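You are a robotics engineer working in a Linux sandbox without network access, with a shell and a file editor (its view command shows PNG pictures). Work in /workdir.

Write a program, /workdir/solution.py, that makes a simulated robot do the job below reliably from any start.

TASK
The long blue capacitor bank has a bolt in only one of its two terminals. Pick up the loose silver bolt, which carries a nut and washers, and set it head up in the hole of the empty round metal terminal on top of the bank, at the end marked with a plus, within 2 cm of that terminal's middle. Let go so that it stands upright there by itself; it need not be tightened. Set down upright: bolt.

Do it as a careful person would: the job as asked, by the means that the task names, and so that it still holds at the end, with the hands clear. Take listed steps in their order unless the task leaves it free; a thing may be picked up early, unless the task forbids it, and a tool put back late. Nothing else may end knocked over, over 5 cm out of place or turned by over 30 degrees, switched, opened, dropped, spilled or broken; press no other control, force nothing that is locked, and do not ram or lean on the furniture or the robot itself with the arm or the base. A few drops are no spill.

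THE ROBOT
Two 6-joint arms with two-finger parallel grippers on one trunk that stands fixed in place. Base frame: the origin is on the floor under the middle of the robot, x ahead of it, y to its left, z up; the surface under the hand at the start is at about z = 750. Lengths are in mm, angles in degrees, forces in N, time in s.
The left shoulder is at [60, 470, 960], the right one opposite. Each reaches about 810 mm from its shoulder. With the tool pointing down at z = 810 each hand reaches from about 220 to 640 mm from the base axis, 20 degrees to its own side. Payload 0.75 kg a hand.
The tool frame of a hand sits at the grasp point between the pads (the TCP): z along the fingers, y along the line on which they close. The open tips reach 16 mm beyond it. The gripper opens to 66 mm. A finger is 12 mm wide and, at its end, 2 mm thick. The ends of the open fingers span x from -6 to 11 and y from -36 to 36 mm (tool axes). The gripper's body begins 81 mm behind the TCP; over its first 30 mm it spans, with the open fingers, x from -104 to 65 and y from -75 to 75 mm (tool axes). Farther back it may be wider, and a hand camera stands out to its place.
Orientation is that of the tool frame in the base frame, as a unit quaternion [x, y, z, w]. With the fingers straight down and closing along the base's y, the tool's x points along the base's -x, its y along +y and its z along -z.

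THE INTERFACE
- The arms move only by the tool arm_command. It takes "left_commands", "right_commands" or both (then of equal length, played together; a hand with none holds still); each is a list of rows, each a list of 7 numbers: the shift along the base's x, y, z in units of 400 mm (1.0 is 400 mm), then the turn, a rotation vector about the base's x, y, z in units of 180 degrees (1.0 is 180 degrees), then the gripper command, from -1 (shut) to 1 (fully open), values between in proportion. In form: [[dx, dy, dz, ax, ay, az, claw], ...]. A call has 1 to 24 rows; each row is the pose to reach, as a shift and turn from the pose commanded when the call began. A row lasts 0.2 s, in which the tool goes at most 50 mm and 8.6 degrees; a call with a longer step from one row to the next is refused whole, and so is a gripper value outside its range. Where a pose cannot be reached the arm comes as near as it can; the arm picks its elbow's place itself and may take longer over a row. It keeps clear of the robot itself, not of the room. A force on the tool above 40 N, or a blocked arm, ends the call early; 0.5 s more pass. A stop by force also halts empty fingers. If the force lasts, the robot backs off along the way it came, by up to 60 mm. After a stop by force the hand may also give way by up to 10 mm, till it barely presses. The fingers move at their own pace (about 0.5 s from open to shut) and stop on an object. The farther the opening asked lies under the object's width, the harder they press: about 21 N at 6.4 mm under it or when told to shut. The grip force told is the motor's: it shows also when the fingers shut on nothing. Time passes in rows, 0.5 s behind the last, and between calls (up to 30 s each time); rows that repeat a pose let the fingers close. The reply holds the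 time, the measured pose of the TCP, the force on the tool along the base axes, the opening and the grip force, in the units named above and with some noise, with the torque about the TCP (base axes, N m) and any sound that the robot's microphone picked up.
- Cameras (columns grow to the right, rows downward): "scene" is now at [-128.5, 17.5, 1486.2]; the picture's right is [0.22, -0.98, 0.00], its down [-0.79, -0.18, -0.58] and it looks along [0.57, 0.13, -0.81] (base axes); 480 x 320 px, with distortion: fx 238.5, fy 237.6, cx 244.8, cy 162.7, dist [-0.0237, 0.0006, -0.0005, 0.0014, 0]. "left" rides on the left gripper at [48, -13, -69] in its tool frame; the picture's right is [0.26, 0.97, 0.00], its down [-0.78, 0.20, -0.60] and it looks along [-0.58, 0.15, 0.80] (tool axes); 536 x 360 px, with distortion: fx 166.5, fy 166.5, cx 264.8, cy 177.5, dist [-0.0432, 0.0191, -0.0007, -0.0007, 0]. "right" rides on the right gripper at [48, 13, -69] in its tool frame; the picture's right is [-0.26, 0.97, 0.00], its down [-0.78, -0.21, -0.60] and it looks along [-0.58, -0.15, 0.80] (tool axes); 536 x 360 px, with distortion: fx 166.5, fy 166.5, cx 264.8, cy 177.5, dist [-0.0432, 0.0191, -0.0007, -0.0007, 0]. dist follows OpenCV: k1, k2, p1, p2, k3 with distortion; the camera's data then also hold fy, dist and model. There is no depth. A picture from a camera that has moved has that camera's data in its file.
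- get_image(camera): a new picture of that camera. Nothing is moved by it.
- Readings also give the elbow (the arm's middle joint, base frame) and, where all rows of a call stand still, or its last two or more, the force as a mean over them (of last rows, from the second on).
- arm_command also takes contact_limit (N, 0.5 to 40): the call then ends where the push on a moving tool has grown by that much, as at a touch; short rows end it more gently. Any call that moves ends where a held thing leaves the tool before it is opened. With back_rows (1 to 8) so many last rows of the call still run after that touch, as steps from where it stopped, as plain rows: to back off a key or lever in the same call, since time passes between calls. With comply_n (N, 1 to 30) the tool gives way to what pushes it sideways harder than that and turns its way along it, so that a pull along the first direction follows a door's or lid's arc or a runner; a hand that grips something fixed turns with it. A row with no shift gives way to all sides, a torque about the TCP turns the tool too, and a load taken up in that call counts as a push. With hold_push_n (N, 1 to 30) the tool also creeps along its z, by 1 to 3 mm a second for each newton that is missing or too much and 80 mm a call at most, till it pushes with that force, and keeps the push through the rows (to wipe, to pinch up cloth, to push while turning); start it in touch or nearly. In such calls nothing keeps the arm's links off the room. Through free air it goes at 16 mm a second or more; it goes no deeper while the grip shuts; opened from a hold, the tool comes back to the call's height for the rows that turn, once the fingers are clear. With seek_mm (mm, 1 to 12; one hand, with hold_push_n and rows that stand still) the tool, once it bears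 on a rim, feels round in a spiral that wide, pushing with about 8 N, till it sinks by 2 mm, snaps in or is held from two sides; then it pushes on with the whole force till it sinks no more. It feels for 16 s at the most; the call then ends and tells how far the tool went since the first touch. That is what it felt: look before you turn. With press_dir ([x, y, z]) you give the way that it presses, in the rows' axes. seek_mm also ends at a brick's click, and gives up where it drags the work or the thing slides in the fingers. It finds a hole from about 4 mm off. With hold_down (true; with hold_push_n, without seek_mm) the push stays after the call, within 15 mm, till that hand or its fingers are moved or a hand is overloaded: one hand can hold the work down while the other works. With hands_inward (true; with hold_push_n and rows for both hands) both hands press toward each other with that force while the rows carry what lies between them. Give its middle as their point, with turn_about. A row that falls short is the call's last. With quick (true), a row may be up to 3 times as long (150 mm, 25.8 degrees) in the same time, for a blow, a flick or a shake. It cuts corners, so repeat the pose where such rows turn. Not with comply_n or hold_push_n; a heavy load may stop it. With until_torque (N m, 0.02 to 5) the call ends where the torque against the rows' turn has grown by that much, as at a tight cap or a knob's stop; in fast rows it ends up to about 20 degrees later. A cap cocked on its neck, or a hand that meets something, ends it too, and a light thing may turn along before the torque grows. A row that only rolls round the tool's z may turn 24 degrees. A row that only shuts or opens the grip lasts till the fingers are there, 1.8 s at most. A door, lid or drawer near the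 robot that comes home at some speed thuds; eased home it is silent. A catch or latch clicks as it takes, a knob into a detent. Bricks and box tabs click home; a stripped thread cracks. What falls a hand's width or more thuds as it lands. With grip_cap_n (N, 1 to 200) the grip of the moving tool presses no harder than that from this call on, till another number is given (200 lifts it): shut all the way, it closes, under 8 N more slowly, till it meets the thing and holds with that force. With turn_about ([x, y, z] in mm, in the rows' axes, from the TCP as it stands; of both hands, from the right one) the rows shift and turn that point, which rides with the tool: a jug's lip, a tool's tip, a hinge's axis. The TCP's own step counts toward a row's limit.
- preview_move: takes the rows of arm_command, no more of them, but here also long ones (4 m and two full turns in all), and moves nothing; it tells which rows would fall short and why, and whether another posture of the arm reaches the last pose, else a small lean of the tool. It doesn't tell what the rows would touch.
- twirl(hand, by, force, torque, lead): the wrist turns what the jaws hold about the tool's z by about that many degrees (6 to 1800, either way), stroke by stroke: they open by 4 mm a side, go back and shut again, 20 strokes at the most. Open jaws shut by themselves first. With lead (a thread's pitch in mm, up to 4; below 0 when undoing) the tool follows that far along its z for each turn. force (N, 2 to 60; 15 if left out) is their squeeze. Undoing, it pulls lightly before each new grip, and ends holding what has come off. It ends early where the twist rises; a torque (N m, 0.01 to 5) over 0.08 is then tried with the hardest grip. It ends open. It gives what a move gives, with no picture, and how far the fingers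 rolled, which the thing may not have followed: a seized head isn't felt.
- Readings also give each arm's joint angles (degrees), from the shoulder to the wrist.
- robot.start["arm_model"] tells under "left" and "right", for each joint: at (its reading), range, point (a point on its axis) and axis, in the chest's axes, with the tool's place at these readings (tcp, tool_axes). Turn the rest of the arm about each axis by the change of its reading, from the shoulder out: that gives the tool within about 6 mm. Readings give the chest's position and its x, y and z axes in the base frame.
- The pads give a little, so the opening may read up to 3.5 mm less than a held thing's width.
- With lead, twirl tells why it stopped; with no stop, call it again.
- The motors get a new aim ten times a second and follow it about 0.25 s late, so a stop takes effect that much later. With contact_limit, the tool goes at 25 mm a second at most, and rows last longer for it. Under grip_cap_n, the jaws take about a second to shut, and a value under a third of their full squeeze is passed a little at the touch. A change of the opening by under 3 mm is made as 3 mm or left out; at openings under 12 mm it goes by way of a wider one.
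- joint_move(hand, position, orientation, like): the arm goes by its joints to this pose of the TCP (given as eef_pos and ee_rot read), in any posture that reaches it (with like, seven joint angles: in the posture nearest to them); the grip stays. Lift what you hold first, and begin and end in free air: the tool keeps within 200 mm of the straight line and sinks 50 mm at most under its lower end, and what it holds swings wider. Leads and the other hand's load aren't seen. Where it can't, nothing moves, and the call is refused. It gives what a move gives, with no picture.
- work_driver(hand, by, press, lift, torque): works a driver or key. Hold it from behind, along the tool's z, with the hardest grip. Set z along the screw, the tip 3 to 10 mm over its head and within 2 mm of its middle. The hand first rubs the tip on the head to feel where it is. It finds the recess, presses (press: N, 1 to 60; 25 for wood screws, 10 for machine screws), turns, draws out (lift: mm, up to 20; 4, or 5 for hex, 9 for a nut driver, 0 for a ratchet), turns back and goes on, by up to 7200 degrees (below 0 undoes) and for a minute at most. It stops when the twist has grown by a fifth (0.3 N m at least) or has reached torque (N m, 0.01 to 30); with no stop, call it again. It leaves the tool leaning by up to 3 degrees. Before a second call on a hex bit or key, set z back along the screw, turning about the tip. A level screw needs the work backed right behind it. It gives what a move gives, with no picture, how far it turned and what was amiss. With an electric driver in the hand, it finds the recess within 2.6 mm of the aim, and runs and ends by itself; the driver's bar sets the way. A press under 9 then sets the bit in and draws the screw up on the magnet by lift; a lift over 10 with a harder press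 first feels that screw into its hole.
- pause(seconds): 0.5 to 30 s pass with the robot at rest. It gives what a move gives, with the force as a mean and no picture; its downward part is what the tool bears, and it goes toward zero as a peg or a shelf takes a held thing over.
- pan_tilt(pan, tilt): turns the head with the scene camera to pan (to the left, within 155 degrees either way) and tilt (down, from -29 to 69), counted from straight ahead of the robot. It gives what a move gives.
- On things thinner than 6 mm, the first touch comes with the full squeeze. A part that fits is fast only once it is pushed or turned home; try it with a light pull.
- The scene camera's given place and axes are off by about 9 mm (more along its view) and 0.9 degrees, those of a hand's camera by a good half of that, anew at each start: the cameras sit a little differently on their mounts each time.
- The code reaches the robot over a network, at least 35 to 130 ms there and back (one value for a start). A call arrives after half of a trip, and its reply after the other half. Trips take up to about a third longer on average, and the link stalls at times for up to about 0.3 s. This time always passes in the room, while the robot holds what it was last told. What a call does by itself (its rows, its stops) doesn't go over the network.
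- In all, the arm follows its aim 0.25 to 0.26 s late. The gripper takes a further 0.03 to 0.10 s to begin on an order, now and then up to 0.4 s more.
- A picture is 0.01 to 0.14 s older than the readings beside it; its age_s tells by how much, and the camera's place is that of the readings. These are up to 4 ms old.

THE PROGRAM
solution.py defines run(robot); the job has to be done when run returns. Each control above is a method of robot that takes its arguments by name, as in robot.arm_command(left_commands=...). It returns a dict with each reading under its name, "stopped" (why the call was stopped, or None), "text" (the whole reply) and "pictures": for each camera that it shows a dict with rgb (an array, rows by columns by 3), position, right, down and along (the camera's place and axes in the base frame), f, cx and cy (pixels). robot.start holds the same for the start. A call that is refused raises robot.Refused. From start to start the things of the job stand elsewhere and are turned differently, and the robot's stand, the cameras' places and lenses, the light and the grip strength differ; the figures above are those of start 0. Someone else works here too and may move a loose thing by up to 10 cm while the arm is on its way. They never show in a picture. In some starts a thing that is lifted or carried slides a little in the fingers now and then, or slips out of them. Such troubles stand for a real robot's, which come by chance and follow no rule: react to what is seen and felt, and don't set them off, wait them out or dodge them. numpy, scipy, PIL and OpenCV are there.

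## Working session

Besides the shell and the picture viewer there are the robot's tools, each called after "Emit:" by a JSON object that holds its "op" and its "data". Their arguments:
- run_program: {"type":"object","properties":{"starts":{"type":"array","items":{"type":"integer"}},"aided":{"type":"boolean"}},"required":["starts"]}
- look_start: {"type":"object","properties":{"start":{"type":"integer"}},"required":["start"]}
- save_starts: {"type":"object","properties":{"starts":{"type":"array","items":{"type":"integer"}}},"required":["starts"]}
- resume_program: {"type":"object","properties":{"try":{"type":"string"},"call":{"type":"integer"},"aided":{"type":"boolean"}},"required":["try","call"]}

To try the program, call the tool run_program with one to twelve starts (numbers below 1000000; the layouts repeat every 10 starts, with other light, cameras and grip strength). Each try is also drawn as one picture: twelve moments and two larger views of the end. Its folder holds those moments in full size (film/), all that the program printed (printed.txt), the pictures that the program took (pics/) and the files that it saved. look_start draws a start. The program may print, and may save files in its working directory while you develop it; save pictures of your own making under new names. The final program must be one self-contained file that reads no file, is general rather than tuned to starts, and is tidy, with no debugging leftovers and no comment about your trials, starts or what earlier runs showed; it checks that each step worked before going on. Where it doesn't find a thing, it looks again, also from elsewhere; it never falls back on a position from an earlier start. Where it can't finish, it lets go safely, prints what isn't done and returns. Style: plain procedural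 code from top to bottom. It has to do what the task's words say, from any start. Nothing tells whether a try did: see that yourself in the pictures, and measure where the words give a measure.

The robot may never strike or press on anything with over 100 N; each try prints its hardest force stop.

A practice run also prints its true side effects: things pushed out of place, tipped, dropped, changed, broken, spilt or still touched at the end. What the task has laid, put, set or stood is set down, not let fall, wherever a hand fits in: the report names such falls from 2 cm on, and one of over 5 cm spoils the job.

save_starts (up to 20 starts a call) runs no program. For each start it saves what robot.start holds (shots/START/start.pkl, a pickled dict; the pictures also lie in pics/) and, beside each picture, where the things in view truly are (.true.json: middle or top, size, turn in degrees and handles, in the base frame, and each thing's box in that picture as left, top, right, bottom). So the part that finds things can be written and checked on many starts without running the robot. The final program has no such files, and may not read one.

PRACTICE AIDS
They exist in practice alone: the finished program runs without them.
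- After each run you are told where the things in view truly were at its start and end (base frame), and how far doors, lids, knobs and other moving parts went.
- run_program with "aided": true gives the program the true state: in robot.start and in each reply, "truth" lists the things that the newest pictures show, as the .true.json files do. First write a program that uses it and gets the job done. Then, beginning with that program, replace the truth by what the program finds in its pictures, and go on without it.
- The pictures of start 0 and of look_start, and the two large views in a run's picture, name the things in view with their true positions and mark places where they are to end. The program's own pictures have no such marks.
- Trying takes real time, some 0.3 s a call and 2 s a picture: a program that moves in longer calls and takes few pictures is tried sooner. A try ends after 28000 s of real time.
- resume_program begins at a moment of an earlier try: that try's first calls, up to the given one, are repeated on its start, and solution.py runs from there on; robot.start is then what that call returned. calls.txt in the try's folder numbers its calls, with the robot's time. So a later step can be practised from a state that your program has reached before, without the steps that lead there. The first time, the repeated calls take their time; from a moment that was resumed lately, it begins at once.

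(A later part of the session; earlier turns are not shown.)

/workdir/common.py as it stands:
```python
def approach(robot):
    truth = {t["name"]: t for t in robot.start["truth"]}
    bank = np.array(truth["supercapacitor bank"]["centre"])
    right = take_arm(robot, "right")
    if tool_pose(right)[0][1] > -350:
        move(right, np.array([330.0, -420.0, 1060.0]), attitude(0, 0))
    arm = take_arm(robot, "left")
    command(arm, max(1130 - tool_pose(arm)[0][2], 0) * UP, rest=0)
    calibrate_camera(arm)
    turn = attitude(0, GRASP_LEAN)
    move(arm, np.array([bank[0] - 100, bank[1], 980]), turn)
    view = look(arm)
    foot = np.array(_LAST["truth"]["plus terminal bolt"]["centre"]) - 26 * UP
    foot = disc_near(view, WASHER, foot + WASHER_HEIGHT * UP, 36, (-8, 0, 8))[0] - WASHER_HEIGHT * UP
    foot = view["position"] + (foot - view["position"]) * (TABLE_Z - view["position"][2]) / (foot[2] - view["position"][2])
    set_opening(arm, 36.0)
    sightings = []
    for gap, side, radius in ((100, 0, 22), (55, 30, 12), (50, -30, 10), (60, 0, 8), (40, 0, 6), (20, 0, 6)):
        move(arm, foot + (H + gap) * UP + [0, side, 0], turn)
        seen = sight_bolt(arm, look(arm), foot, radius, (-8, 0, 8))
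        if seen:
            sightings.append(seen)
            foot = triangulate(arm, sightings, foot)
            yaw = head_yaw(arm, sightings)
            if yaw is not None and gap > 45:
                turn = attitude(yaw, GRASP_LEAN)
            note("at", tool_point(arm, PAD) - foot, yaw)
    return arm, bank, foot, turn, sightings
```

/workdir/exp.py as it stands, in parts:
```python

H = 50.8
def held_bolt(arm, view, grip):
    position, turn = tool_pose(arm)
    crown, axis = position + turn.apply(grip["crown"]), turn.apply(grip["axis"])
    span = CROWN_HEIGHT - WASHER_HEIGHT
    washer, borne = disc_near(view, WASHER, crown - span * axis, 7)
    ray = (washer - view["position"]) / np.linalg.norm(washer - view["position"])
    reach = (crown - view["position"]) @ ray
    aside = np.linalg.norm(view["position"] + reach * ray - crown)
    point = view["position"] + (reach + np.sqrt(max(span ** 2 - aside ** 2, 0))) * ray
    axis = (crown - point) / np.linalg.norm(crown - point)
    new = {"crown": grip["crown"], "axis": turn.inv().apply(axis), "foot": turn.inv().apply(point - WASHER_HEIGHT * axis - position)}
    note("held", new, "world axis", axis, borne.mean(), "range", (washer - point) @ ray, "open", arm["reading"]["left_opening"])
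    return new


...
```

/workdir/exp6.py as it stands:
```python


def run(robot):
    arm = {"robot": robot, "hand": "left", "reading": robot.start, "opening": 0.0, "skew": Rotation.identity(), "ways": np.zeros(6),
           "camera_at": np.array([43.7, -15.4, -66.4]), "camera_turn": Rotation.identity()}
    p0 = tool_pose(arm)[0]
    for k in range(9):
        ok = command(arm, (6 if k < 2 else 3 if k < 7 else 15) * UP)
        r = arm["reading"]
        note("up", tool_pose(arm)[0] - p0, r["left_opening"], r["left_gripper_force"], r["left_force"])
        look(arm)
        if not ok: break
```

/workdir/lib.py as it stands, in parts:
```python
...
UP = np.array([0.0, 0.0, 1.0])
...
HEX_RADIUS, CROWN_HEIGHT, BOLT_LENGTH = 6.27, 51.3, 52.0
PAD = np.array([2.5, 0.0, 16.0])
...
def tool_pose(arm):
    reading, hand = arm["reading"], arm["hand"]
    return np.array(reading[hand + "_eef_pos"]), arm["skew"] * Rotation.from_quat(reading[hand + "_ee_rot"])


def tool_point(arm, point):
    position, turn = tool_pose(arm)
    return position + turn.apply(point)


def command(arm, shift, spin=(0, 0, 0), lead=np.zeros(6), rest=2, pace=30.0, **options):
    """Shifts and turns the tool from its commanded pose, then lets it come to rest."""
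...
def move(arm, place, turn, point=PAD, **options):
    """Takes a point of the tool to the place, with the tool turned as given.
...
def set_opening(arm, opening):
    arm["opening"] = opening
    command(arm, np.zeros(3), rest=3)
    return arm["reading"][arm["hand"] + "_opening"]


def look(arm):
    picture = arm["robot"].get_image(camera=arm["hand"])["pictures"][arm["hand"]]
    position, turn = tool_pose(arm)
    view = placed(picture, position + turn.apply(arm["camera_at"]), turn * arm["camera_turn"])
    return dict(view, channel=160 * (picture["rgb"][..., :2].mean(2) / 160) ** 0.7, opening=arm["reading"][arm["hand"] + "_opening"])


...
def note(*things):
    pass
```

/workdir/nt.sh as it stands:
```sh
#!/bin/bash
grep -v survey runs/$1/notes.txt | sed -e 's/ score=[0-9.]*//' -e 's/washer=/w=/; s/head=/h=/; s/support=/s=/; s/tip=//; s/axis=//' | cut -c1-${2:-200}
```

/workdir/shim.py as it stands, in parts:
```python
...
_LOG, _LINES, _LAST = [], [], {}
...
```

Emit:
{"op": "resume_program", "data": {"try": "017_start10", "call": 27, "aided": true}}

```text
start 10: the program ran to its end; ended at 44 s after 16 calls; force stops 0; side effects: none; picture: runs/019_start10/film.png
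truly, at the start (base frame, mm): supercapacitor bank middle [335.0, 49.0, 821.0], turned -82.0 degrees; fan rotor middle [246.0, 428.0, 858.0], turned to -0.0 degrees (shut 0.0, open 360.0); hand fan middle [246.0, 428.0, 831.0], turned 51.0 degrees; load resistor middle [380.0, -430.0, 757.0], turned -78.0 degrees; test lamp middle [500.0, -450.0, 771.0], turned -98.0 degrees; glass fuse middle [470.0, -535.0, 753.0], turned -65.0 degrees; adapter plus wire middle [369.0, 392.0, 779.0]; red tape marker middle [355.0, 369.0, 776.0], turned -91.0 degrees; spanner middle [270.0, -500.0, 754.0], turned -82.0 degrees; ceramic fuse middle [510.0, -547.0, 753.0], turned -105.0 degrees; marker pen middle [370.0, -640.0, 759.0], turned 7.0 degrees; power adapter middle [486.0, 322.0, 791.0], turned -115.0 degrees; power strip middle [427.0, 374.0, 766.0], turned -115.0 degrees; adapter plus wire middle [352.0, 322.0, 759.0]; fan stand middle [246.0, 428.0, 763.0], turned 51.0 degrees; nine-volt battery middle [620.0, -415.0, 774.0], turned -80.0 degrees
truly, at the end (base frame, mm): plus terminal bolt middle [246.0, 118.0, 776.0], turned -131.0 degrees; supercapacitor bank middle [335.0, 49.0, 821.0], turned -82.0 degrees; plus terminal nut middle [246.0, 118.0, 765.0], turned to 90.0 degrees (shut 0.0, open 7862.0); plus spring washer middle [246.0, 118.0, 761.0], slid to 0.3 (shut 0.0, open 28.0); plus terminal washer middle [246.0, 118.0, 758.0], slid to -0.2 (shut 0.0, open 27.0); adapter minus wire middle [430.0, 66.0, 752.0]; red clip lead middle [451.0, 140.0, 758.0]; red meter lead middle [468.0, 43.0, 764.0]; adapter plus wire middle [352.0, 322.0, 759.0]; black meter lead middle [466.0, 22.0, 762.0]; minus terminal bolt middle [359.0, -117.0, 919.0], turned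 -82.0 degrees; load resistor middle [380.0, -430.0, 757.0], turned -78.0 degrees; red probe lead middle [521.0, 157.0, 755.0]; test lamp middle [500.0, -450.0, 771.0], turned -98.0 degrees; glass fuse middle [470.0, -535.0, 753.0], turned -65.0 degrees; fan button middle [260.0, 417.0, 792.0], slid to -0.0 (shut 0.0, open 2.0)
truly, parts that move: fan rotor turns from 0 (shut) to 360 (open) degrees: -0 at the start, -0 to -0 on the way, -0 at the end; black alligator clip lever turns from 0 (shut) to 38 (open) degrees: -0 at the start, -0 to -0 on the way, -0 at the end; pliers handle turns from 0 (shut) to 34 (open) degrees: 5 at the start, 5 to 5 on the way, 5 at the end; red alligator clip lever turns from 0 (shut) to 38 (open) degrees: -0 at the start, -0 to -0 on the way, -0 at the end; plus terminal nut turns from 0 (shut) to 7862 (open) degrees: 90 at the start, 90 to 90 on the way, 90 at the end; plus spring washer slides from 0 (shut) to 28 (open) mm: 0.3 at the start, 0.3 to 0.3 on the way, 0.3 at the end; plus terminal washer slides from 0 (shut) to 27 (open) mm: -0.2 at the start, -0.2 to -0.2 on the way, -0.2 at the end; fan button slides from 0 (shut) to 2 (open) mm: -0 at the start, -0 to -0 on the way, -0 at the end
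```

```bash
cd /workdir && ls runs | tail -3; for r in $(ls runs | tail -2); do echo == $r; ./nt.sh $r; done
```

```text
017_start16
018_start10
019_start10
== 018_start10
#1 v-1 up [-0.900 0.700 -0.200] 11.8 27.2 [-1.8 7.6 2.8]
#2 v-1    truth [[248.0 105.0 776.0] 0 [750.0 802.0]] [[0.010 0.000 1.0] -0.200]
#3 v0 up [-1.6 2.6 -0.200] 11.8 27.4 [1.3 -1.0 -2.2]
#4 v0    truth [[248.0 107.0 776.0] 0 [750.0 802.0]] [[0.000 0.000 1.0] -0.200]
#5 v1 up [-2.9 4.5 -0.100] 11.8 27.1 [1.0 -1.7 -4.7]
#6 v1    truth [[246.0 109.0 776.0] 1 [750.0 802.0]] [[0.000 -0.010 1.0] -0.200]
#7 v2 up [-3.3 5.6 0.100] 11.8 26.6 [0.500 -1.6 -6.3]
#8 v2    truth [[246.0 111.0 776.0] 1 [750.0 802.0]] [[0.010 -0.020 1.0] -0.200]
#9 v3 up [-3.2 6.2 1.8] 11.8 27.2 [2.0 -6.8 -8.1]
#10 v3    truth [[246.0 112.0 778.0] 1 [752.0 804.0]] [[0.010 -0.020 1.0] -0.200]
#11 v4 up [-3.4 7.4 3.4] 11.8 27.0 [0.800 -3.0 -8.7]
#12 v4    truth [[246.0 113.0 779.0] 1 [753.0 805.0]] [[0.010 -0.020 1.0] -0.200]
#13 v5 up [-3.1 7.1 6.6] 11.8 27.0 [1.5 -5.5 -8.1]
#14 v5    truth [[246.0 113.0 783.0] 1 [756.0 809.0]] [[0.010 -0.020 1.0] -0.200]
#15 v6 STOPPED stopped in row 3 (left hand): the held thing left the tool; the commanded pose is now the measured one
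#15 v6 TEXT heard: thud
#15 v6 TEXT stopped in row 3 (left hand): the held thing left the tool; the commanded pose is now the measured one
#15 v6 up [-3.4 8.6 19.4] 0.000 6.1 [1.0 -1.0 -0.500]
#16 v6    truth None None
== 019_start10
#1 v-1 up [-1.2 0.800 -0.300] 12.8 3.6 [-0.100 4.4 3.1]
#2 v-1    truth [[248.0 105.0 776.0] 0 [750.0 802.0]] [[0.000 0.010 1.0] -0.200]
#3 v0 up [-2.3 2.8 0.200] 12.8 3.7 [-1.9 5.1 -2.0]
#4 v0    truth [[248.0 107.0 776.0] 2 [750.0 802.0]] [[-0.020 0.020 1.0] -0.200]
#5 v1 up [-3.1 4.3 0.100] 12.8 3.0 [-0.700 0.800 -4.4]
#6 v1    truth [[247.0 109.0 776.0] 1 [750.0 802.0]] [[-0.020 0.000 1.0] -0.200]
#7 v2 up [-3.6 5.8 0.200] 12.8 3.6 [-0.500 -1.2 -7.3]
#8 v2    truth [[246.0 111.0 776.0] 1 [750.0 802.0]] [[-0.020 -0.010 1.0] -0.200]
#9 v3 up [-3.8 6.8 0.700] 12.8 3.6 [0.900 -1.0 -8.2]
#10 v3    truth [[246.0 112.0 776.0] 1 [750.0 802.0]] [[-0.020 -0.010 1.0] -0.200]
#11 v4 up [-3.6 6.7 4.3] 12.8 3.7 [1.3 -7.2 -9.9]
#12 v4    truth [[246.0 112.0 780.0] 1 [754.0 806.0]] [[-0.020 -0.010 1.0] -0.200]
#13 v5 up [-4.0 8.0 5.7] 12.8 3.0 [0.000 0.400 -9.6]
#14 v5    truth [[246.0 114.0 781.0] 1 [755.0 807.0]] [[-0.020 -0.020 1.0] -0.200]
#15 v6 STOPPED stopped in row 3 (left hand): the held thing left the tool; the commanded pose is now the measured one
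#15 v6 TEXT stopped in row 3 (left hand): the held thing left the tool; the commanded pose is now the measured one
#15 v6 up [-3.2 8.8 20.8] 0.000 0.000 [0.400 -1.7 0.500]
#16 v6    truth [[246.0 117.0 776.0] 1 [750.0 802.0]] [[-0.010 -0.010 1.0] -0.200]
```

```bash
cd /workdir && sed -i 's/for k in range(9)/for k in range(14)/; s/(6 if k < 2 else 3 if k < 7 else 15) \* UP/2.0 * UP/' exp6.py && cat lib.py exp6.py shim.py > solution.py; python -c "import solution"; cat runs/018_start10/calls.txt | tail -18 | tr '\n' ';'
```

```text
28 32.6 s get_image;29 34.0 s arm_command;30 35.2 s arm_command;31 35.4 s get_image;32 36.6 s arm_command;33 36.7 s get_image;34 38.0 s arm_command;35 38.1 s get_image;36 39.4 s arm_command;37 39.5 s get_image;38 40.7 s arm_command;39 40.8 s get_image;40 42.1 s arm_command;41 42.2 s get_image;42 43.4 s arm_command;43 43.6 s get_image;44 45.3 s arm_command;45 45.4 s get_image;
```

Emit:
{"op": "resume_program", "data": {"try": "018_start10", "call": 42, "aided": true}}

```text
start 10: the program ran to its end; ended at 47 s after 4 calls; force stops 0; side effects: none; picture: runs/020_start10/film.png
truly, at the start (base frame, mm): supercapacitor bank middle [335.0, 49.0, 821.0], turned -82.0 degrees; fan rotor middle [246.0, 428.0, 858.0], turned to -0.0 degrees (shut 0.0, open 360.0); hand fan middle [246.0, 428.0, 831.0], turned 51.0 degrees; load resistor middle [380.0, -430.0, 757.0], turned -78.0 degrees; test lamp middle [500.0, -450.0, 771.0], turned -98.0 degrees; glass fuse middle [470.0, -535.0, 753.0], turned -65.0 degrees; adapter plus wire middle [369.0, 392.0, 779.0]; red tape marker middle [355.0, 369.0, 776.0], turned -91.0 degrees; spanner middle [270.0, -500.0, 754.0], turned -82.0 degrees; ceramic fuse middle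 [510.0, -547.0, 753.0], turned -105.0 degrees; marker pen middle [370.0, -640.0, 759.0], turned 7.0 degrees; power adapter middle [486.0, 322.0, 791.0], turned -115.0 degrees; power strip middle [427.0, 374.0, 766.0], turned -115.0 degrees; adapter plus wire middle [352.0, 322.0, 759.0]; fan stand middle [246.0, 428.0, 763.0], turned 51.0 degrees; nine-volt battery middle [620.0, -415.0, 774.0], turned -80.0 degrees
truly, at the end (base frame, mm): plus terminal bolt middle [245.0, 115.0, 776.0], turned -130.0 degrees; supercapacitor bank middle [335.0, 49.0, 821.0], turned -82.0 degrees; plus terminal nut middle [245.0, 115.0, 765.0], turned to 90.0 degrees (shut 0.0, open 7862.0); plus spring washer middle [245.0, 115.0, 761.0], slid to 0.3 (shut 0.0, open 28.0); plus terminal washer middle [245.0, 115.0, 758.0], slid to -0.2 (shut 0.0, open 27.0); adapter minus wire middle [430.0, 66.0, 752.0]; red clip lead middle [451.0, 140.0, 758.0]; red meter lead middle [468.0, 43.0, 764.0]; adapter plus wire middle [352.0, 322.0, 759.0]; black meter lead middle [466.0, 22.0, 762.0]; minus terminal bolt middle [359.0, -117.0, 919.0], turned -82.0 degrees; load resistor middle [380.0, -430.0, 757.0], turned -78.0 degrees; red probe lead middle [521.0, 157.0, 755.0]; test lamp middle [500.0, -450.0, 771.0], turned -98.0 degrees; glass fuse middle [470.0, -535.0, 753.0], turned -65.0 degrees; tied coil of test leads middle [544.0, 113.0, 755.0], turned -90.0 degrees
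truly, parts that move: fan rotor turns from 0 (shut) to 360 (open) degrees: -0 at the start, -0 to -0 on the way, -0 at the end; plus terminal nut turns from 0 (shut) to 7862 (open) degrees: 90 at the start, 90 to 90 on the way, 90 at the end; plus spring washer slides from 0 (shut) to 28 (open) mm: 0.3 at the start, 0.3 to 0.3 on the way, 0.3 at the end; plus terminal washer slides from 0 (shut) to 27 (open) mm: -0.2 at the start, -0.2 to -0.2 on the way, -0.2 at the end
```

```bash
cd /workdir && for r in $(ls runs | tail -1); do echo == $r; ./nt.sh $r; done
```

```text
== 020_start10
#1 v-1 up [-0.300 0.800 0.400] 11.8 27.2 [0.300 0.000 -9.1]
#2 v-1    truth [[246.0 114.0 783.0] 2 [757.0 809.0]] [[0.010 -0.030 1.0] -0.200]
#3 v0 STOPPED stopped in row 3 (left hand): the held thing left the tool; the commanded pose is now the measured one
#3 v0 TEXT stopped in row 3 (left hand): the held thing left the tool; the commanded pose is now the measured one
#3 v0 up [0.300 0.800 4.1] 0.000 6.7 [0.100 3.0 0.300]
#4 v0    truth [[245.0 115.0 776.0] 0 [750.0 802.0]] [[0.000 0.000 1.0] -0.200]
```

```bash
cd /workdir && for r in 008_start1 008_start4 010_start1 010_start4 011_start4 012_start4 013_start1 013_start4; do echo == $r; ./nt.sh $r 150 2>/dev/null | grep -E "opening|STOPPED|held|truth" | awk '/opening/{f=1} f' | head -14; done
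```

```text
== 008_start1
#38 v8 opening 14.1 30.0
#39 v8    truth [[300.0 -17.0 776.0] 7 [750.0 803.0]] [[-0.030 -0.120 0.990] -0.200]
#39 v9 held [11.4 -0.868 50.6]
#41 v9    truth [[300.0 -15.0 807.0] 8 [780.0 834.0]] [[-0.030 -0.130 0.990] -0.200]
#42 v10 opening 14.1
#43 v10    truth [[303.0 -26.0 1028.0] 5 [1001.0 1054.0]] [[-0.050 -0.070 1.0] -0.200]
#45 v11 opening 14.1
#46 v11    truth [[357.0 211.0 982.0] 7 [955.0 1009.0]] [[-0.030 -0.120 0.990] -0.200]
#48 v12    truth [[361.0 242.0 951.0] 10 [924.0 978.0]] [[-0.030 -0.180 0.980] -0.200]
#51 v13    truth [[364.0 241.0 931.0] 11 [903.0 958.0]] [[-0.040 -0.180 0.980] -0.200]
#57 v14    truth [[363.0 179.0 929.0] 12 [902.0 956.0]] [[-0.030 -0.210 0.980] -0.200]
#76 v15    truth [[361.0 210.0 922.0] 13 [895.0 949.0]] [[-0.030 -0.220 0.980] -0.200]
#84 v16    truth [[362.0 209.0 919.0] 13 [892.0 946.0]] [[-0.040 -0.230 0.970] -0.200]
#86 v17    truth [[362.0 203.0 918.0] 27 [890.0 945.0]] [[-0.040 -0.450 0.890] -0.200]
== 008_start4
#25 v8 opening 0.000 25.0
#26 v8    truth [[222.0 28.0 762.0] 98 [746.0 777.0]] [[-0.340 0.930 -0.130] 0.000]
#26 v9 held [13.4 -1.4 49.6]
#28 v9    truth [[222.0 28.0 762.0] 98 [746.0 777.0]] [[-0.340 0.930 -0.130] 0.000]
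#29 v10 opening 0.000
#30 v10    truth [[222.0 28.0 762.0] 98 [746.0 777.0]] [[-0.340 0.930 -0.130] 0.000]
#32 v11 opening 0.000
#33 v11    truth [[222.0 28.0 762.0] 98 [746.0 777.0]] None
#35 v12    truth [[222.0 28.0 762.0] 98 [746.0 777.0]] None
#38 v13    truth [[222.0 28.0 762.0] 98 [746.0 777.0]] None
#41 v14    truth [[222.0 28.0 762.0] 98 [746.0 777.0]] [[-0.340 0.930 -0.130] 0.000]
#56 v15    truth [[222.0 28.0 762.0] 98 [746.0 777.0]] None
#64 v16    truth [[222.0 28.0 762.0] 98 [746.0 777.0]] None
#66 v17    truth [[222.0 28.0 762.0] 98 [746.0 777.0]] None
== 010_start1
#35 v9 opening 17.0 3.7
#36 v9    truth [[302.0 -19.0 776.0] 1 [750.0 802.0]] [[0.000 0.030 1.0] -0.200]
#37 v10 opening 16.3 30.4
#38 v10    truth [[301.0 -19.0 776.0] 1 [750.0 802.0]] [[0.000 0.010 1.0] -0.200]
#38 v11 held [9.6 -1.5 60.4]
#40 v11    truth [[297.0 -11.0 789.0] 1 [763.0 815.0]] [[0.000 0.020 1.0] -0.200]
#41 v12 opening 15.9
#42 v12    truth [[305.0 -30.0 1000.0] 5 [973.0 1027.0]] [[-0.020 0.080 1.0] -0.200]
#43 v13 opening 15.5
#44 v13    truth [[361.0 211.0 971.0] 1 [945.0 997.0]] [[0.010 -0.010 1.0] -0.200]
#47 v14    truth [[363.0 240.0 943.0] 1 [917.0 969.0]] [[-0.020 -0.010 1.0] -0.200]
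#47 v15 held [11.5 -0.236 65.5] [-0.162 0.033 -0.986]
#50 v15    truth [[366.0 239.0 931.0] 1 [905.0 957.0]] [[-0.020 -0.010 1.0] -0.200]
#50 v16 held [11.5 -0.256 65.3] [-0.160 0.035 -0.986]
== 010_start4
#38 v9 opening 16.0 6.5
#39 v9    truth [[239.0 -10.0 776.0] 6 [749.0 803.0]] [[0.060 0.080 0.990] -0.200]
#40 v10 opening 14.7 32.5
#41 v10    truth [[239.0 -10.0 776.0] 6 [749.0 803.0]] [[0.060 0.090 0.990] -0.200]
#41 v11 held [8.9 -2.7 61.8]
#42 v11 STOPPED stopped in row 4 (left hand): the held thing left the tool; the commanded pose is now the measured one
#42 v11 TEXT stopped in row 4 (left hand): the held thing left the tool; the commanded pose is now the measured one
#43 v11    truth [[46.0 173.0 57.0] 97 [42.0 72.0]] None
#44 v12 opening 0.000
#45 v12    truth [[46.0 173.0 57.0] 98 [42.0 73.0]] None
#46 v13 opening 0.000
#47 v13    truth [[46.0 173.0 57.0] 98 [42.0 73.0]] None
#50 v14    truth [[46.0 173.0 57.0] 98 [42.0 73.0]] None
#53 v15    truth [[46.0 173.0 57.0] 98 [42.0 73.0]] None
== 011_start4
== 012_start4
== 013_start1
#38 v8 opening 0.000 4.7 [2.6 -0.657 56.7]
#40 v8    truth [[302.0 -20.0 776.0] 0 [750.0 802.0]] [[0.000 0.000 1.0] -0.200]
== 013_start4
#27 v8 opening 15.4 3.6 [1.1 -0.961 48.9]
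#29 v8    truth [[238.0 -11.0 776.0] 1 [750.0 802.0]] [[-0.010 0.010 1.0] -0.200]
```

```bash
cd /workdir && ./nt.sh 010_start1 170 | sed -n '/^#50 v16 held/,$p' | head -24; tail -n +38 runs/010_start4/calls.txt | head -6
```

```text
#50 v16 held [11.5 -0.256 65.3] [-0.160 0.035 -0.986]
#53 v16    truth [[366.0 173.0 927.0] 1 [901.0 953.0]] [[-0.010 -0.020 1.0] -0.200]
#53 v17 bolt {[365.9 175.1 903.6] [0.054 0.028 0.998] w=1.0 h=0.143 s=0.724}
#53 v17 terminal {middle=[362.6 207.5 892.4] [0.015 -0.006 1.000] rim=1.0 hole=1.0}
#53 v17 held [12.4 -0.308 63.5] [-0.195 0.026 -0.981]
#54 v17 STOPPED stopped in row 3 (left hand): the held thing left the tool; the commanded pose is now the measured one
#54 v17 TEXT stopped in row 3 (left hand): the held thing left the tool; the commanded pose is now the measured one
#54 v17 miss [0.278 -3.3 4.0] [0.700 -0.900 -0.100]
#55 v17 miss [0.088 -0.925 -4.3] [11.3 -11.7 2.1]
#56 v17    truth [[367.0 179.0 913.0] 25 [884.0 942.0]] [[0.060 -0.410 0.910] 0.000]
#57 v18 TEXT the left tool went since the first touch: [-2.0, 3.2, -0.4]
#57 v18 miss [-0.424 0.978 -47.8] [3.3 2.3 16.6] 0.000
#58 v18    truth [[368.0 176.0 913.0] 25 [884.0 942.0]] [[0.040 -0.420 0.910] 0.000]
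#58 v19 bolt {[367.8 203.5 833.2] [0.166 0.033 0.986] w=0.200 h=0.393 s=0.235}
#59 v19 STOPPED stopped in row 1 (left hand): the force on the tool passed its limit at 40 N (the readings are from after the stop); the commanded pose is now the measure
#59 v19 TEXT stops so far: 1, the hardest at 40 N
#59 v19 TEXT stopped in row 1 (left hand): the force on the tool passed its limit at 40 N (the readings are from after the stop); the commanded pose is now the measured o
#60 v19    truth [[372.0 164.0 913.0] 25 [884.0 942.0]] [[0.050 -0.410 0.910] 0.000]
#60 v20 bolt {[364.4 211.1 851.8] [-0.169 -0.004 0.986] w=0.217 h=0.321 s=0.224}
#61 v20 TEXT stops so far: 1, the hardest at 40 N
#62 v20    truth [[372.0 164.0 913.0] 25 [884.0 942.0]] [[0.050 -0.410 0.910] 0.000]
#62 v21 bolt {[375.8 193.9 867.0] [0.106 0.265 0.958] w=0.567 h=0.179 s=0.418}
38 46.5 s arm_command
39 46.6 s get_image
40 48.1 s arm_command
41 48.2 s get_image
42 50.1 s arm_command
43 50.2 s get_image
```

```bash
cd /workdir && sed -n '1,/^def grasp/p' exp.py | head -n -1 | sed 's/^H = 50.8/H = 38.0/' > exp7.py && cat >> exp7.py <<'E'
def run(robot):
    arm, bank, foot, turn, sightings = approach(robot)
    arm["opening"] = 30.0
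    move(arm, foot + H * UP, turn)
    note("landed", tool_point(arm, PAD) - foot)
    arm["opening"] = 0.0
    command(arm, np.zeros(3), rest=7, grip_cap_n=5.0)
    note("GAUGE", arm["reading"]["left_opening"], arm["reading"]["left_gripper_force"], tool_point(arm, PAD) - foot)
    position, now = tool_pose(arm)
    crown = now.inv().apply(foot + CROWN_HEIGHT * UP - position) * [1, 0, 1]
    grip = held_bolt(arm, look(arm), {"crown": crown, "axis": now.inv().apply(UP)})
    for step in (22, 5, 5, 5, 10, 30, 60, 60, 0, 0, 0):
        ok = command(arm, step * UP, pace=10)
        if not step: robot.pause(seconds=10)
        note("at", tool_point(arm, PAD) - foot, arm["reading"]["left_gripper_force"])
        grip = held_bolt(arm, look(arm), grip)
        if not ok: return
E
cat lib.py common.py exp7.py shim.py > solution.py; python -c "import solution"
```

```text
(no output)
```

Emit:
{"op": "run_program", "data": {"starts": [10,16], "aided": true}}

```text
start 10: the program ran to its end; ended at 79 s after 49 calls; force stops 0; side effects: plus bolt is still touched; picture: runs/021_start10/film.png
truly, at the start (base frame, mm): supercapacitor bank middle [335.0, 49.0, 821.0], turned -82.0 degrees; fan rotor middle [246.0, 428.0, 858.0], turned to -0.0 degrees (shut 0.0, open 360.0); hand fan middle [246.0, 428.0, 831.0], turned 51.0 degrees; load resistor middle [380.0, -430.0, 757.0], turned -78.0 degrees; test lamp middle [500.0, -450.0, 771.0], turned -98.0 degrees; glass fuse middle [470.0, -535.0, 753.0], turned -65.0 degrees; adapter plus wire middle [369.0, 392.0, 779.0]; red tape marker middle [355.0, 369.0, 776.0], turned -91.0 degrees; spanner middle [270.0, -500.0, 754.0], turned -82.0 degrees; ceramic fuse middle [510.0, -547.0, 753.0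], turned -105.0 degrees; marker pen middle [370.0, -640.0, 759.0], turned 7.0 degrees; power adapter middle [486.0, 322.0, 791.0], turned -115.0 degrees; power strip middle [427.0, 374.0, 766.0], turned -115.0 degrees; adapter plus wire middle [352.0, 322.0, 759.0]; fan stand middle [246.0, 428.0, 763.0], turned 51.0 degrees; nine-volt battery middle [620.0, -415.0, 774.0], turned -80.0 degrees
truly, at the end (base frame, mm): plus terminal bolt middle [253.0, 108.0, 964.0], turned -128.0 degrees; supercapacitor bank middle [335.0, 49.0, 821.0], turned -82.0 degrees; plus terminal nut middle [253.0, 108.0, 953.0], turned to 90.0 degrees (shut 0.0, open 7862.0); plus spring washer middle [253.0, 108.0, 949.0], slid to 0.3 (shut 0.0, open 28.0); plus terminal washer middle [253.0, 108.0, 946.0], slid to -0.2 (shut 0.0, open 27.0); minus terminal bolt middle [359.0, -117.0, 919.0], turned -82.0 degrees; minus terminal nut middle [359.0, -117.0, 900.0], turned to 90.0 degrees (shut 0.0, open 12470.0); minus spring washer middle [359.0, -117.0, 896.0], slid to 0.3 (shut 0.0, open 44.0); minus terminal washer middle [359.0, -117.0, 894.0], slid to -0.0 (shut 0.0, open 43.0); load resistor middle [380.0, -430.0, 757.0], turned -78.0 degrees; test lamp middle [500.0, -450.0, 771.0], turned -98.0 degrees; glass fuse middle [470.0, -535.0, 753.0], turned -65.0 degrees; adapter minus wire middle [430.0, 66.0, 752.0]; red clip lead middle [451.0, 140.0, 758.0]; spanner middle [270.0, -500.0, 754.0], turned -82.0 degrees; ceramic fuse middle [510.0, -547.0, 753.0], turned -105.0 degrees
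truly, parts that move: fan rotor turns from 0 (shut) to 360 (open) degrees: -0 at the start, -0 to -0 on the way, -0 at the end; black alligator clip lever turns from 0 (shut) to 38 (open) degrees: -0 at the start, -0 to -0 on the way, -0 at the end; pliers handle turns from 0 (shut) to 34 (open) degrees: 5 at the start, 5 to 5 on the way, 5 at the end; plus terminal nut turns from 0 (shut) to 7862 (open) degrees: 90 at the start, 90 to 90 on the way, 90 at the end; plus terminal washer slides from 0 (shut) to 27 (open) mm: -0.2 at the start, -0.2 to -0.2 on the way, -0.2 at the end; plus spring washer slides from 0 (shut) to 28 (open) mm: 0.3 at the start, 0.3 to 0.3 on the way, 0.3 at the end; fan button slides from 0 (shut) to 2 (open) mm: -0 at the start, -0 to -0 on the way, -0 at the end; minus terminal washer slides from 0 (shut) to 43 (open) mm: -0 at the start, -0 to -0 on the way, -0 at the end

start 16: the program ran to its end; ended at 80 s after 50 calls; force stops 0; side effects: plus bolt is still touched; picture: runs/021_start16/film.png
truly, at the start (base frame, mm): plus terminal bolt middle [237.0, -31.0, 776.0], turned 100.0 degrees; supercapacitor bank middle [335.0, 49.0, 821.0], turned -82.0 degrees; minus terminal bolt middle [359.0, -117.0, 919.0], turned -82.0 degrees; minus terminal washer middle [359.0, -117.0, 894.0], slid to -0.0 (shut 0.0, open 43.0); plus terminal washer middle [237.0, -31.0, 758.0], slid to -0.2 (shut 0.0, open 27.0); fan rotor middle [246.0, 428.0, 858.0], turned to -0.0 degrees (shut 0.0, open 360.0); power adapter middle [486.0, 322.0, 791.0], turned -115.0 degrees; adapter minus wire middle [430.0, 66.0, 752.0]; hand fan middle [246.0, 428.0, 831.0], turned 51.0 degrees; black meter lead middle [466.0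, 22.0, 762.0]; red tape marker middle [355.0, 368.0, 776.0], turned -91.0 degrees; red meter lead middle [468.0, 43.0, 764.0]; adapter plus wire middle [369.0, 392.0, 779.0]; red banana plug middle [504.0, -49.0, 783.0], turned -97.0 degrees; black banana plug middle [501.0, -68.0, 783.0], turned -97.0 degrees; adapter plus wire middle [352.0, 322.0, 759.0]
truly, at the end (base frame, mm): plus terminal bolt middle [240.0, -33.0, 958.0], turned 97.0 degrees; supercapacitor bank middle [335.0, 49.0, 821.0], turned -82.0 degrees; plus terminal nut middle [243.0, -33.0, 947.0], turned to 90.0 degrees (shut 0.0, open 7862.0); plus spring washer middle [244.0, -33.0, 943.0], slid to 0.3 (shut 0.0, open 28.0); plus terminal washer middle [244.0, -33.0, 941.0], slid to -0.2 (shut 0.0, open 27.0); minus terminal bolt middle [359.0, -117.0, 919.0], turned -82.0 degrees; minus terminal nut middle [359.0, -117.0, 900.0], turned to 90.0 degrees (shut 0.0, open 12470.0); minus spring washer middle [359.0, -117.0, 896.0], slid to 0.3 (shut 0.0, open 44.0); minus terminal washer middle [359.0, -117.0, 894.0], slid to -0.0 (shut 0.0, open 43.0); pliers handle middle [267.0, -197.0, 756.0], turned to 5.0 degrees (shut 0.0, open 34.0); pliers middle [288.0, -199.0, 756.0], turned 81.0 degrees; adapter minus wire middle [430.0, 66.0, 752.0]; black meter lead middle [466.0, 22.0, 762.0]; red meter lead middle [468.0, 43.0, 764.0]; black banana plug middle [501.0, -68.0, 783.0], turned -97.0 degrees; red banana plug middle [504.0, -49.0, 783.0], turned -97.0 degrees
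truly, parts that move: minus terminal washer slides from 0 (shut) to 43 (open) mm: -0 at the start, -0 to -0 on the way, -0 at the end; plus terminal washer slides from 0 (shut) to 27 (open) mm: -0.2 at the start, -0.2 to -0.2 on the way, -0.2 at the end; fan rotor turns from 0 (shut) to 360 (open) degrees: -0 at the start, -0 to -0 on the way, -0 at the end; red alligator clip lever turns from 0 (shut) to 38 (open) degrees: -0 at the start, -0 to -0 on the way, -0 at the end; black alligator clip lever turns from 0 (shut) to 38 (open) degrees: -0 at the start, -0 to -0 on the way, -0 at the end; pliers handle turns from 0 (shut) to 34 (open) degrees: 5 at the start, 5 to 5 on the way, 5 at the end; plus terminal nut turns from 0 (shut) to 7862 (open) degrees: 90 at the start, 90 to 90 on the way, 90 at the end; plus spring washer slides from 0 (shut) to 28 (open) mm: 0.3 at the start, 0.3 to 0.3 on the way, 0.3 at the end
```

```bash
cd /workdir && for r in $(ls runs | tail -2); do echo == $r; ./nt.sh $r 250| sed -n '/landed/,$p' | sed -e 's/crown=[^]]*] \[[^]]*\]//; s/world axis//'; done
```

```text
== 021_start10
#22 v8 landed [-0.758 0.141 38.5]
#23 v8 GAUGE 17.0 5.4 [-0.862 0.705 36.9]
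#24 v8    truth [[248.0 105.0 776.0] 0 [750.0 802.0]] [[0.000 0.000 1.0] -0.200]
#24 v9 held { foot=[10.3 -0.243 52.1]}  [-0.017 0.005 1.000] 0.933 range 0.300 open 17.0
#25 v9 at [-4.4 8.7 42.5] 5.0
#26 v9    truth [[245.0 113.0 782.0] 1 [756.0 808.0]] [[-0.010 0.010 1.0] -0.200]
#26 v10 held { foot=[9.2 -2.2 52.4]}  [-0.021 0.006 1.000] 0.867 range -0.522 open 17.0
#27 v10 at [-4.0 8.4 47.7] 5.3
#28 v10    truth [[246.0 113.0 787.0] 1 [761.0 813.0]] [[-0.010 0.010 1.0] -0.200]
#28 v11 held { foot=[9.2 -2.3 52.4]}  [-0.023 0.009 1.000] 0.883 range -0.912 open 17.0
#29 v11 at [-3.9 8.2 52.9] 4.7
#30 v11    truth [[246.0 112.0 792.0] 1 [766.0 818.0]] [[-0.010 0.010 1.0] -0.200]
#30 v12 held { foot=[9.2 -2.2 52.4]}  [-0.024 0.005 1.000] 0.950 range -0.849 open 17.0
#31 v12 at [-3.7 8.0 57.2] 5.3
#32 v12    truth [[246.0 112.0 796.0] 1 [770.0 822.0]] [[-0.010 0.010 1.0] -0.200]
#32 v13 held { foot=[9.1 -2.2 52.4]}  [-0.024 0.007 1.000] 0.933 range -0.938 open 17.0
#33 v13 at [-3.9 7.4 68.0] 4.7
#34 v13    truth [[246.0 112.0 807.0] 1 [781.0 833.0]] [[-0.010 0.010 1.0] -0.200]
#34 v14 held { foot=[9.2 -2.2 52.4]}  [-0.021 0.007 1.000] 0.883 range -1.6 open 17.0
#35 v14 at [-4.1 8.6 98.8] 4.7
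#36 v14    truth [[246.0 113.0 838.0] 1 [812.0 864.0]] [[-0.010 0.010 1.0] -0.200]
#36 v15 held { foot=[9.2 -2.2 52.4]}  [-0.023 0.004 1.000] 0.917 range -2.1 open 17.0
#37 v15 at [-1.3 5.3 157.3] 5.1
#38 v15    truth [[250.0 111.0 897.0] 1 [871.0 923.0]] [[-0.010 0.010 1.0] -0.200]
#38 v16 held { foot=[9.3 -2.1 52.3]}  [-0.022 0.004 1.000] 0.933 range -2.4 open 17.0
#39 v16 at [-1.1 3.6 216.4] 5.0
#40 v16    truth [[251.0 110.0 956.0] 1 [930.0 982.0]] [[-0.010 0.010 1.0] -0.200]
#40 v17 held { foot=[9.3 -2.2 52.3]}  [-0.020 0.006 1.000] 0.950 range -2.3 open 17.0
#42 v17 at [-0.746 3.2 216.8] 4.4
#43 v17    truth [[252.0 109.0 960.0] 1 [934.0 986.0]] [[-0.010 0.020 1.0] -0.200]
#43 v18 held { foot=[9.3 -2.2 52.3]}  [-0.021 0.008 1.000] 0.967 range -1.7 open 17.0
#45 v18 at [0.161 2.0 221.3] 4.8
#46 v18    truth [[252.0 108.0 962.0] 2 [936.0 989.0]] [[-0.010 0.030 1.0] -0.200]
#46 v19 held { foot=[9.3 -2.3 52.3]}  [-0.022 0.019 1.000] 0.967 range -1.7 open 17.0
#48 v19 at [0.296 1.8 223.0] 5.2
#49 v19    truth [[253.0 108.0 964.0] 2 [938.0 990.0]] [[-0.020 0.030 1.0] -0.200]
#49 v20 held { foot=[9.3 -2.3 52.3]}  [-0.024 0.024 0.999] 0.933 range -1.7 open 17.0
== 021_start16
#23 v8 landed [0.156 0.242 37.3]
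#24 v8 GAUGE 15.4 4.0 [-0.674 1.5 34.7]
#25 v8    truth [[237.0 -29.0 776.0] 1 [750.0 802.0]] [[-0.010 -0.010 1.0] -0.200]
#25 v9 held { foot=[11.4 0.559 49.5]}  [0.013 -0.016 1.000] 0.817 range 1.4 open 15.4
#26 v9 at [-2.2 7.9 36.9] 5.3
#27 v9    truth [[239.0 -23.0 778.0] 13 [750.0 805.0]] [[-0.230 -0.010 0.970] -0.200]
#27 v10 held { foot=[4.8 -0.818 50.9]}  [-0.102 -0.005 0.995] 0.617 range 5.7 open 15.4
#28 v10 at [-2.5 8.8 38.8] 4.4
#29 v10    truth [[239.0 -22.0 779.0] 13 [752.0 806.0]] [[-0.230 -0.020 0.970] -0.200]
#29 v11 held { foot=[4.6 -0.682 51.0]}  [-0.107 -0.015 0.994] 0.617 range 4.4 open 15.4
#30 v11 at [-2.6 9.5 41.8] 4.9
#31 v11    truth [[239.0 -21.0 782.0] 13 [755.0 809.0]] [[-0.220 -0.020 0.970] -0.200]
#31 v12 held { foot=[3.3 -0.152 51.1]}  [-0.132 -0.028 0.991] 0.517 range -0.464 open 15.4
#32 v12 at [-2.7 9.4 46.2] 4.8
#33 v12    truth [[238.0 -22.0 787.0] 13 [760.0 814.0]] [[-0.220 -0.020 0.970] -0.200]
#33 v13 held { foot=[2.6 -0.060 51.2]}  [-0.145 -0.026 0.989] 0.600 range -2.3 open 15.4
#34 v13 at [-2.5 7.9 57.6] 4.3
#35 v13    truth [[239.0 -23.0 798.0] 13 [771.0 825.0]] [[-0.220 -0.020 0.970] -0.200]
#35 v14 held { foot=[2.3 -0.120 51.2]}  [-0.152 -0.024 0.988] 0.600 range -4.3 open 15.4
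#36 v14 at [-2.0 6.8 85.8] 4.8
#37 v14    truth [[239.0 -24.0 826.0] 13 [799.0 854.0]] [[-0.220 -0.020 0.970] -0.200]
#37 v15 held { foot=[2.2 0.122 51.2]}  [-0.153 -0.028 0.988] 0.683 range -2.6 open 15.4
#38 v15 at [-1.3 3.2 146.0] 5.1
#39 v15    truth [[240.0 -28.0 886.0] 13 [859.0 914.0]] [[-0.220 -0.020 0.970] -0.200]
#39 v16 held { foot=[2.8 -0.010 51.2]}  [-0.141 -0.028 0.990] 0.700 range -4.1 open 15.4
#40 v16 at [-0.093 -0.464 207.1] 5.3
#41 v16    truth [[240.0 -32.0 948.0] 13 [920.0 975.0]] [[-0.220 -0.020 0.970] -0.200]
#41 v17 held { foot=[2.8 -0.000 51.2]}  [-0.143 -0.028 0.989] 0.667 range -4.0 open 15.4
#43 v17 at [-0.295 -0.896 208.0] 5.2
#44 v17    truth [[240.0 -33.0 953.0] 13 [925.0 980.0]] [[-0.220 -0.010 0.970] -0.200]
#44 v18 held { foot=[2.8 -0.023 51.2]}  [-0.142 -0.025 0.990] 0.650 range -3.5 open 15.4
#46 v18 at [-0.140 -1.2 212.4] 4.7
#47 v18    truth [[240.0 -33.0 956.0] 13 [928.0 983.0]] [[-0.220 0.000 0.970] -0.200]
#47 v19 held { foot=[2.8 -0.014 51.2]}  [-0.144 -0.015 0.989] 0.683 range -3.2 open 15.4
#49 v19 at [-0.442 -1.4 215.5] 5.1
#50 v19    truth [[240.0 -33.0 958.0] 13 [930.0 985.0]] [[-0.220 0.000 0.970] -0.200]
#50 v20 held { foot=[2.8 0.005 51.2]}  [-0.145 -0.014 0.989] 0.650 range -3.8 open 15.4
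```

```bash
cd /workdir && python - <<'E'
s=open('common.py').read()
s=s.replace('''    set_opening(arm, 36.0)
    sightings = []''','''    return (arm, bank) + descend(arm, foot, turn)


def descend(arm, foot, turn):
    set_opening(arm, 36.0)
    sightings = []''').replace("    return arm, bank, foot, turn, sightings","    return foot, turn, sightings")
open('common.py','w').write(s)
E
sed -n '1,/^def grasp/p' exp.py | head -n -1 > held.py; cp held.py exp8.py; cat >> exp8.py <<'E'
def run(robot):
    arm, bank, foot, turn, sightings = approach(robot)
    for attempt in range(3):
        arm["opening"] = 26.0
        move(arm, foot + H * UP, turn)
        for _ in range(8):
            rel = tool_point(arm, PAD) - foot
            note("landed", rel)
            if rel[2] < 52.5: break
            command(arm, np.r_[-rel[:2] * 0.8, -max(1.0, (rel[2] - H) * 0.7)])
        arm["opening"] = 0.0
        command(arm, np.zeros(3), rest=7, grip_cap_n=5.0)
        note("GAUGE", arm["reading"]["left_opening"], arm["reading"]["left_gripper_force"], tool_point(arm, PAD) - foot)
        here = tool_point(arm, PAD)
        ok = True
        for h in (4, 8, 12, 16, 30, 60):
            ok = move(arm, here + h * UP, tool_pose(arm)[1], pace=6)
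            note("lift", tool_point(arm, PAD) - here, arm["reading"]["left_opening"])
            if not ok or arm["reading"]["left_opening"] < 5: ok = False; break
        look(arm)
        if ok: return
        b = _LAST["truth"].get("plus terminal bolt")
        if not b or b["tilt"] > 5: return
        set_opening(arm, 36.0)
        foot, turn, sightings = descend(arm, foot, turn)
E
cat lib.py common.py exp8.py shim.py > solution.py; python -c "import solution"
```

```text
(no output)
```

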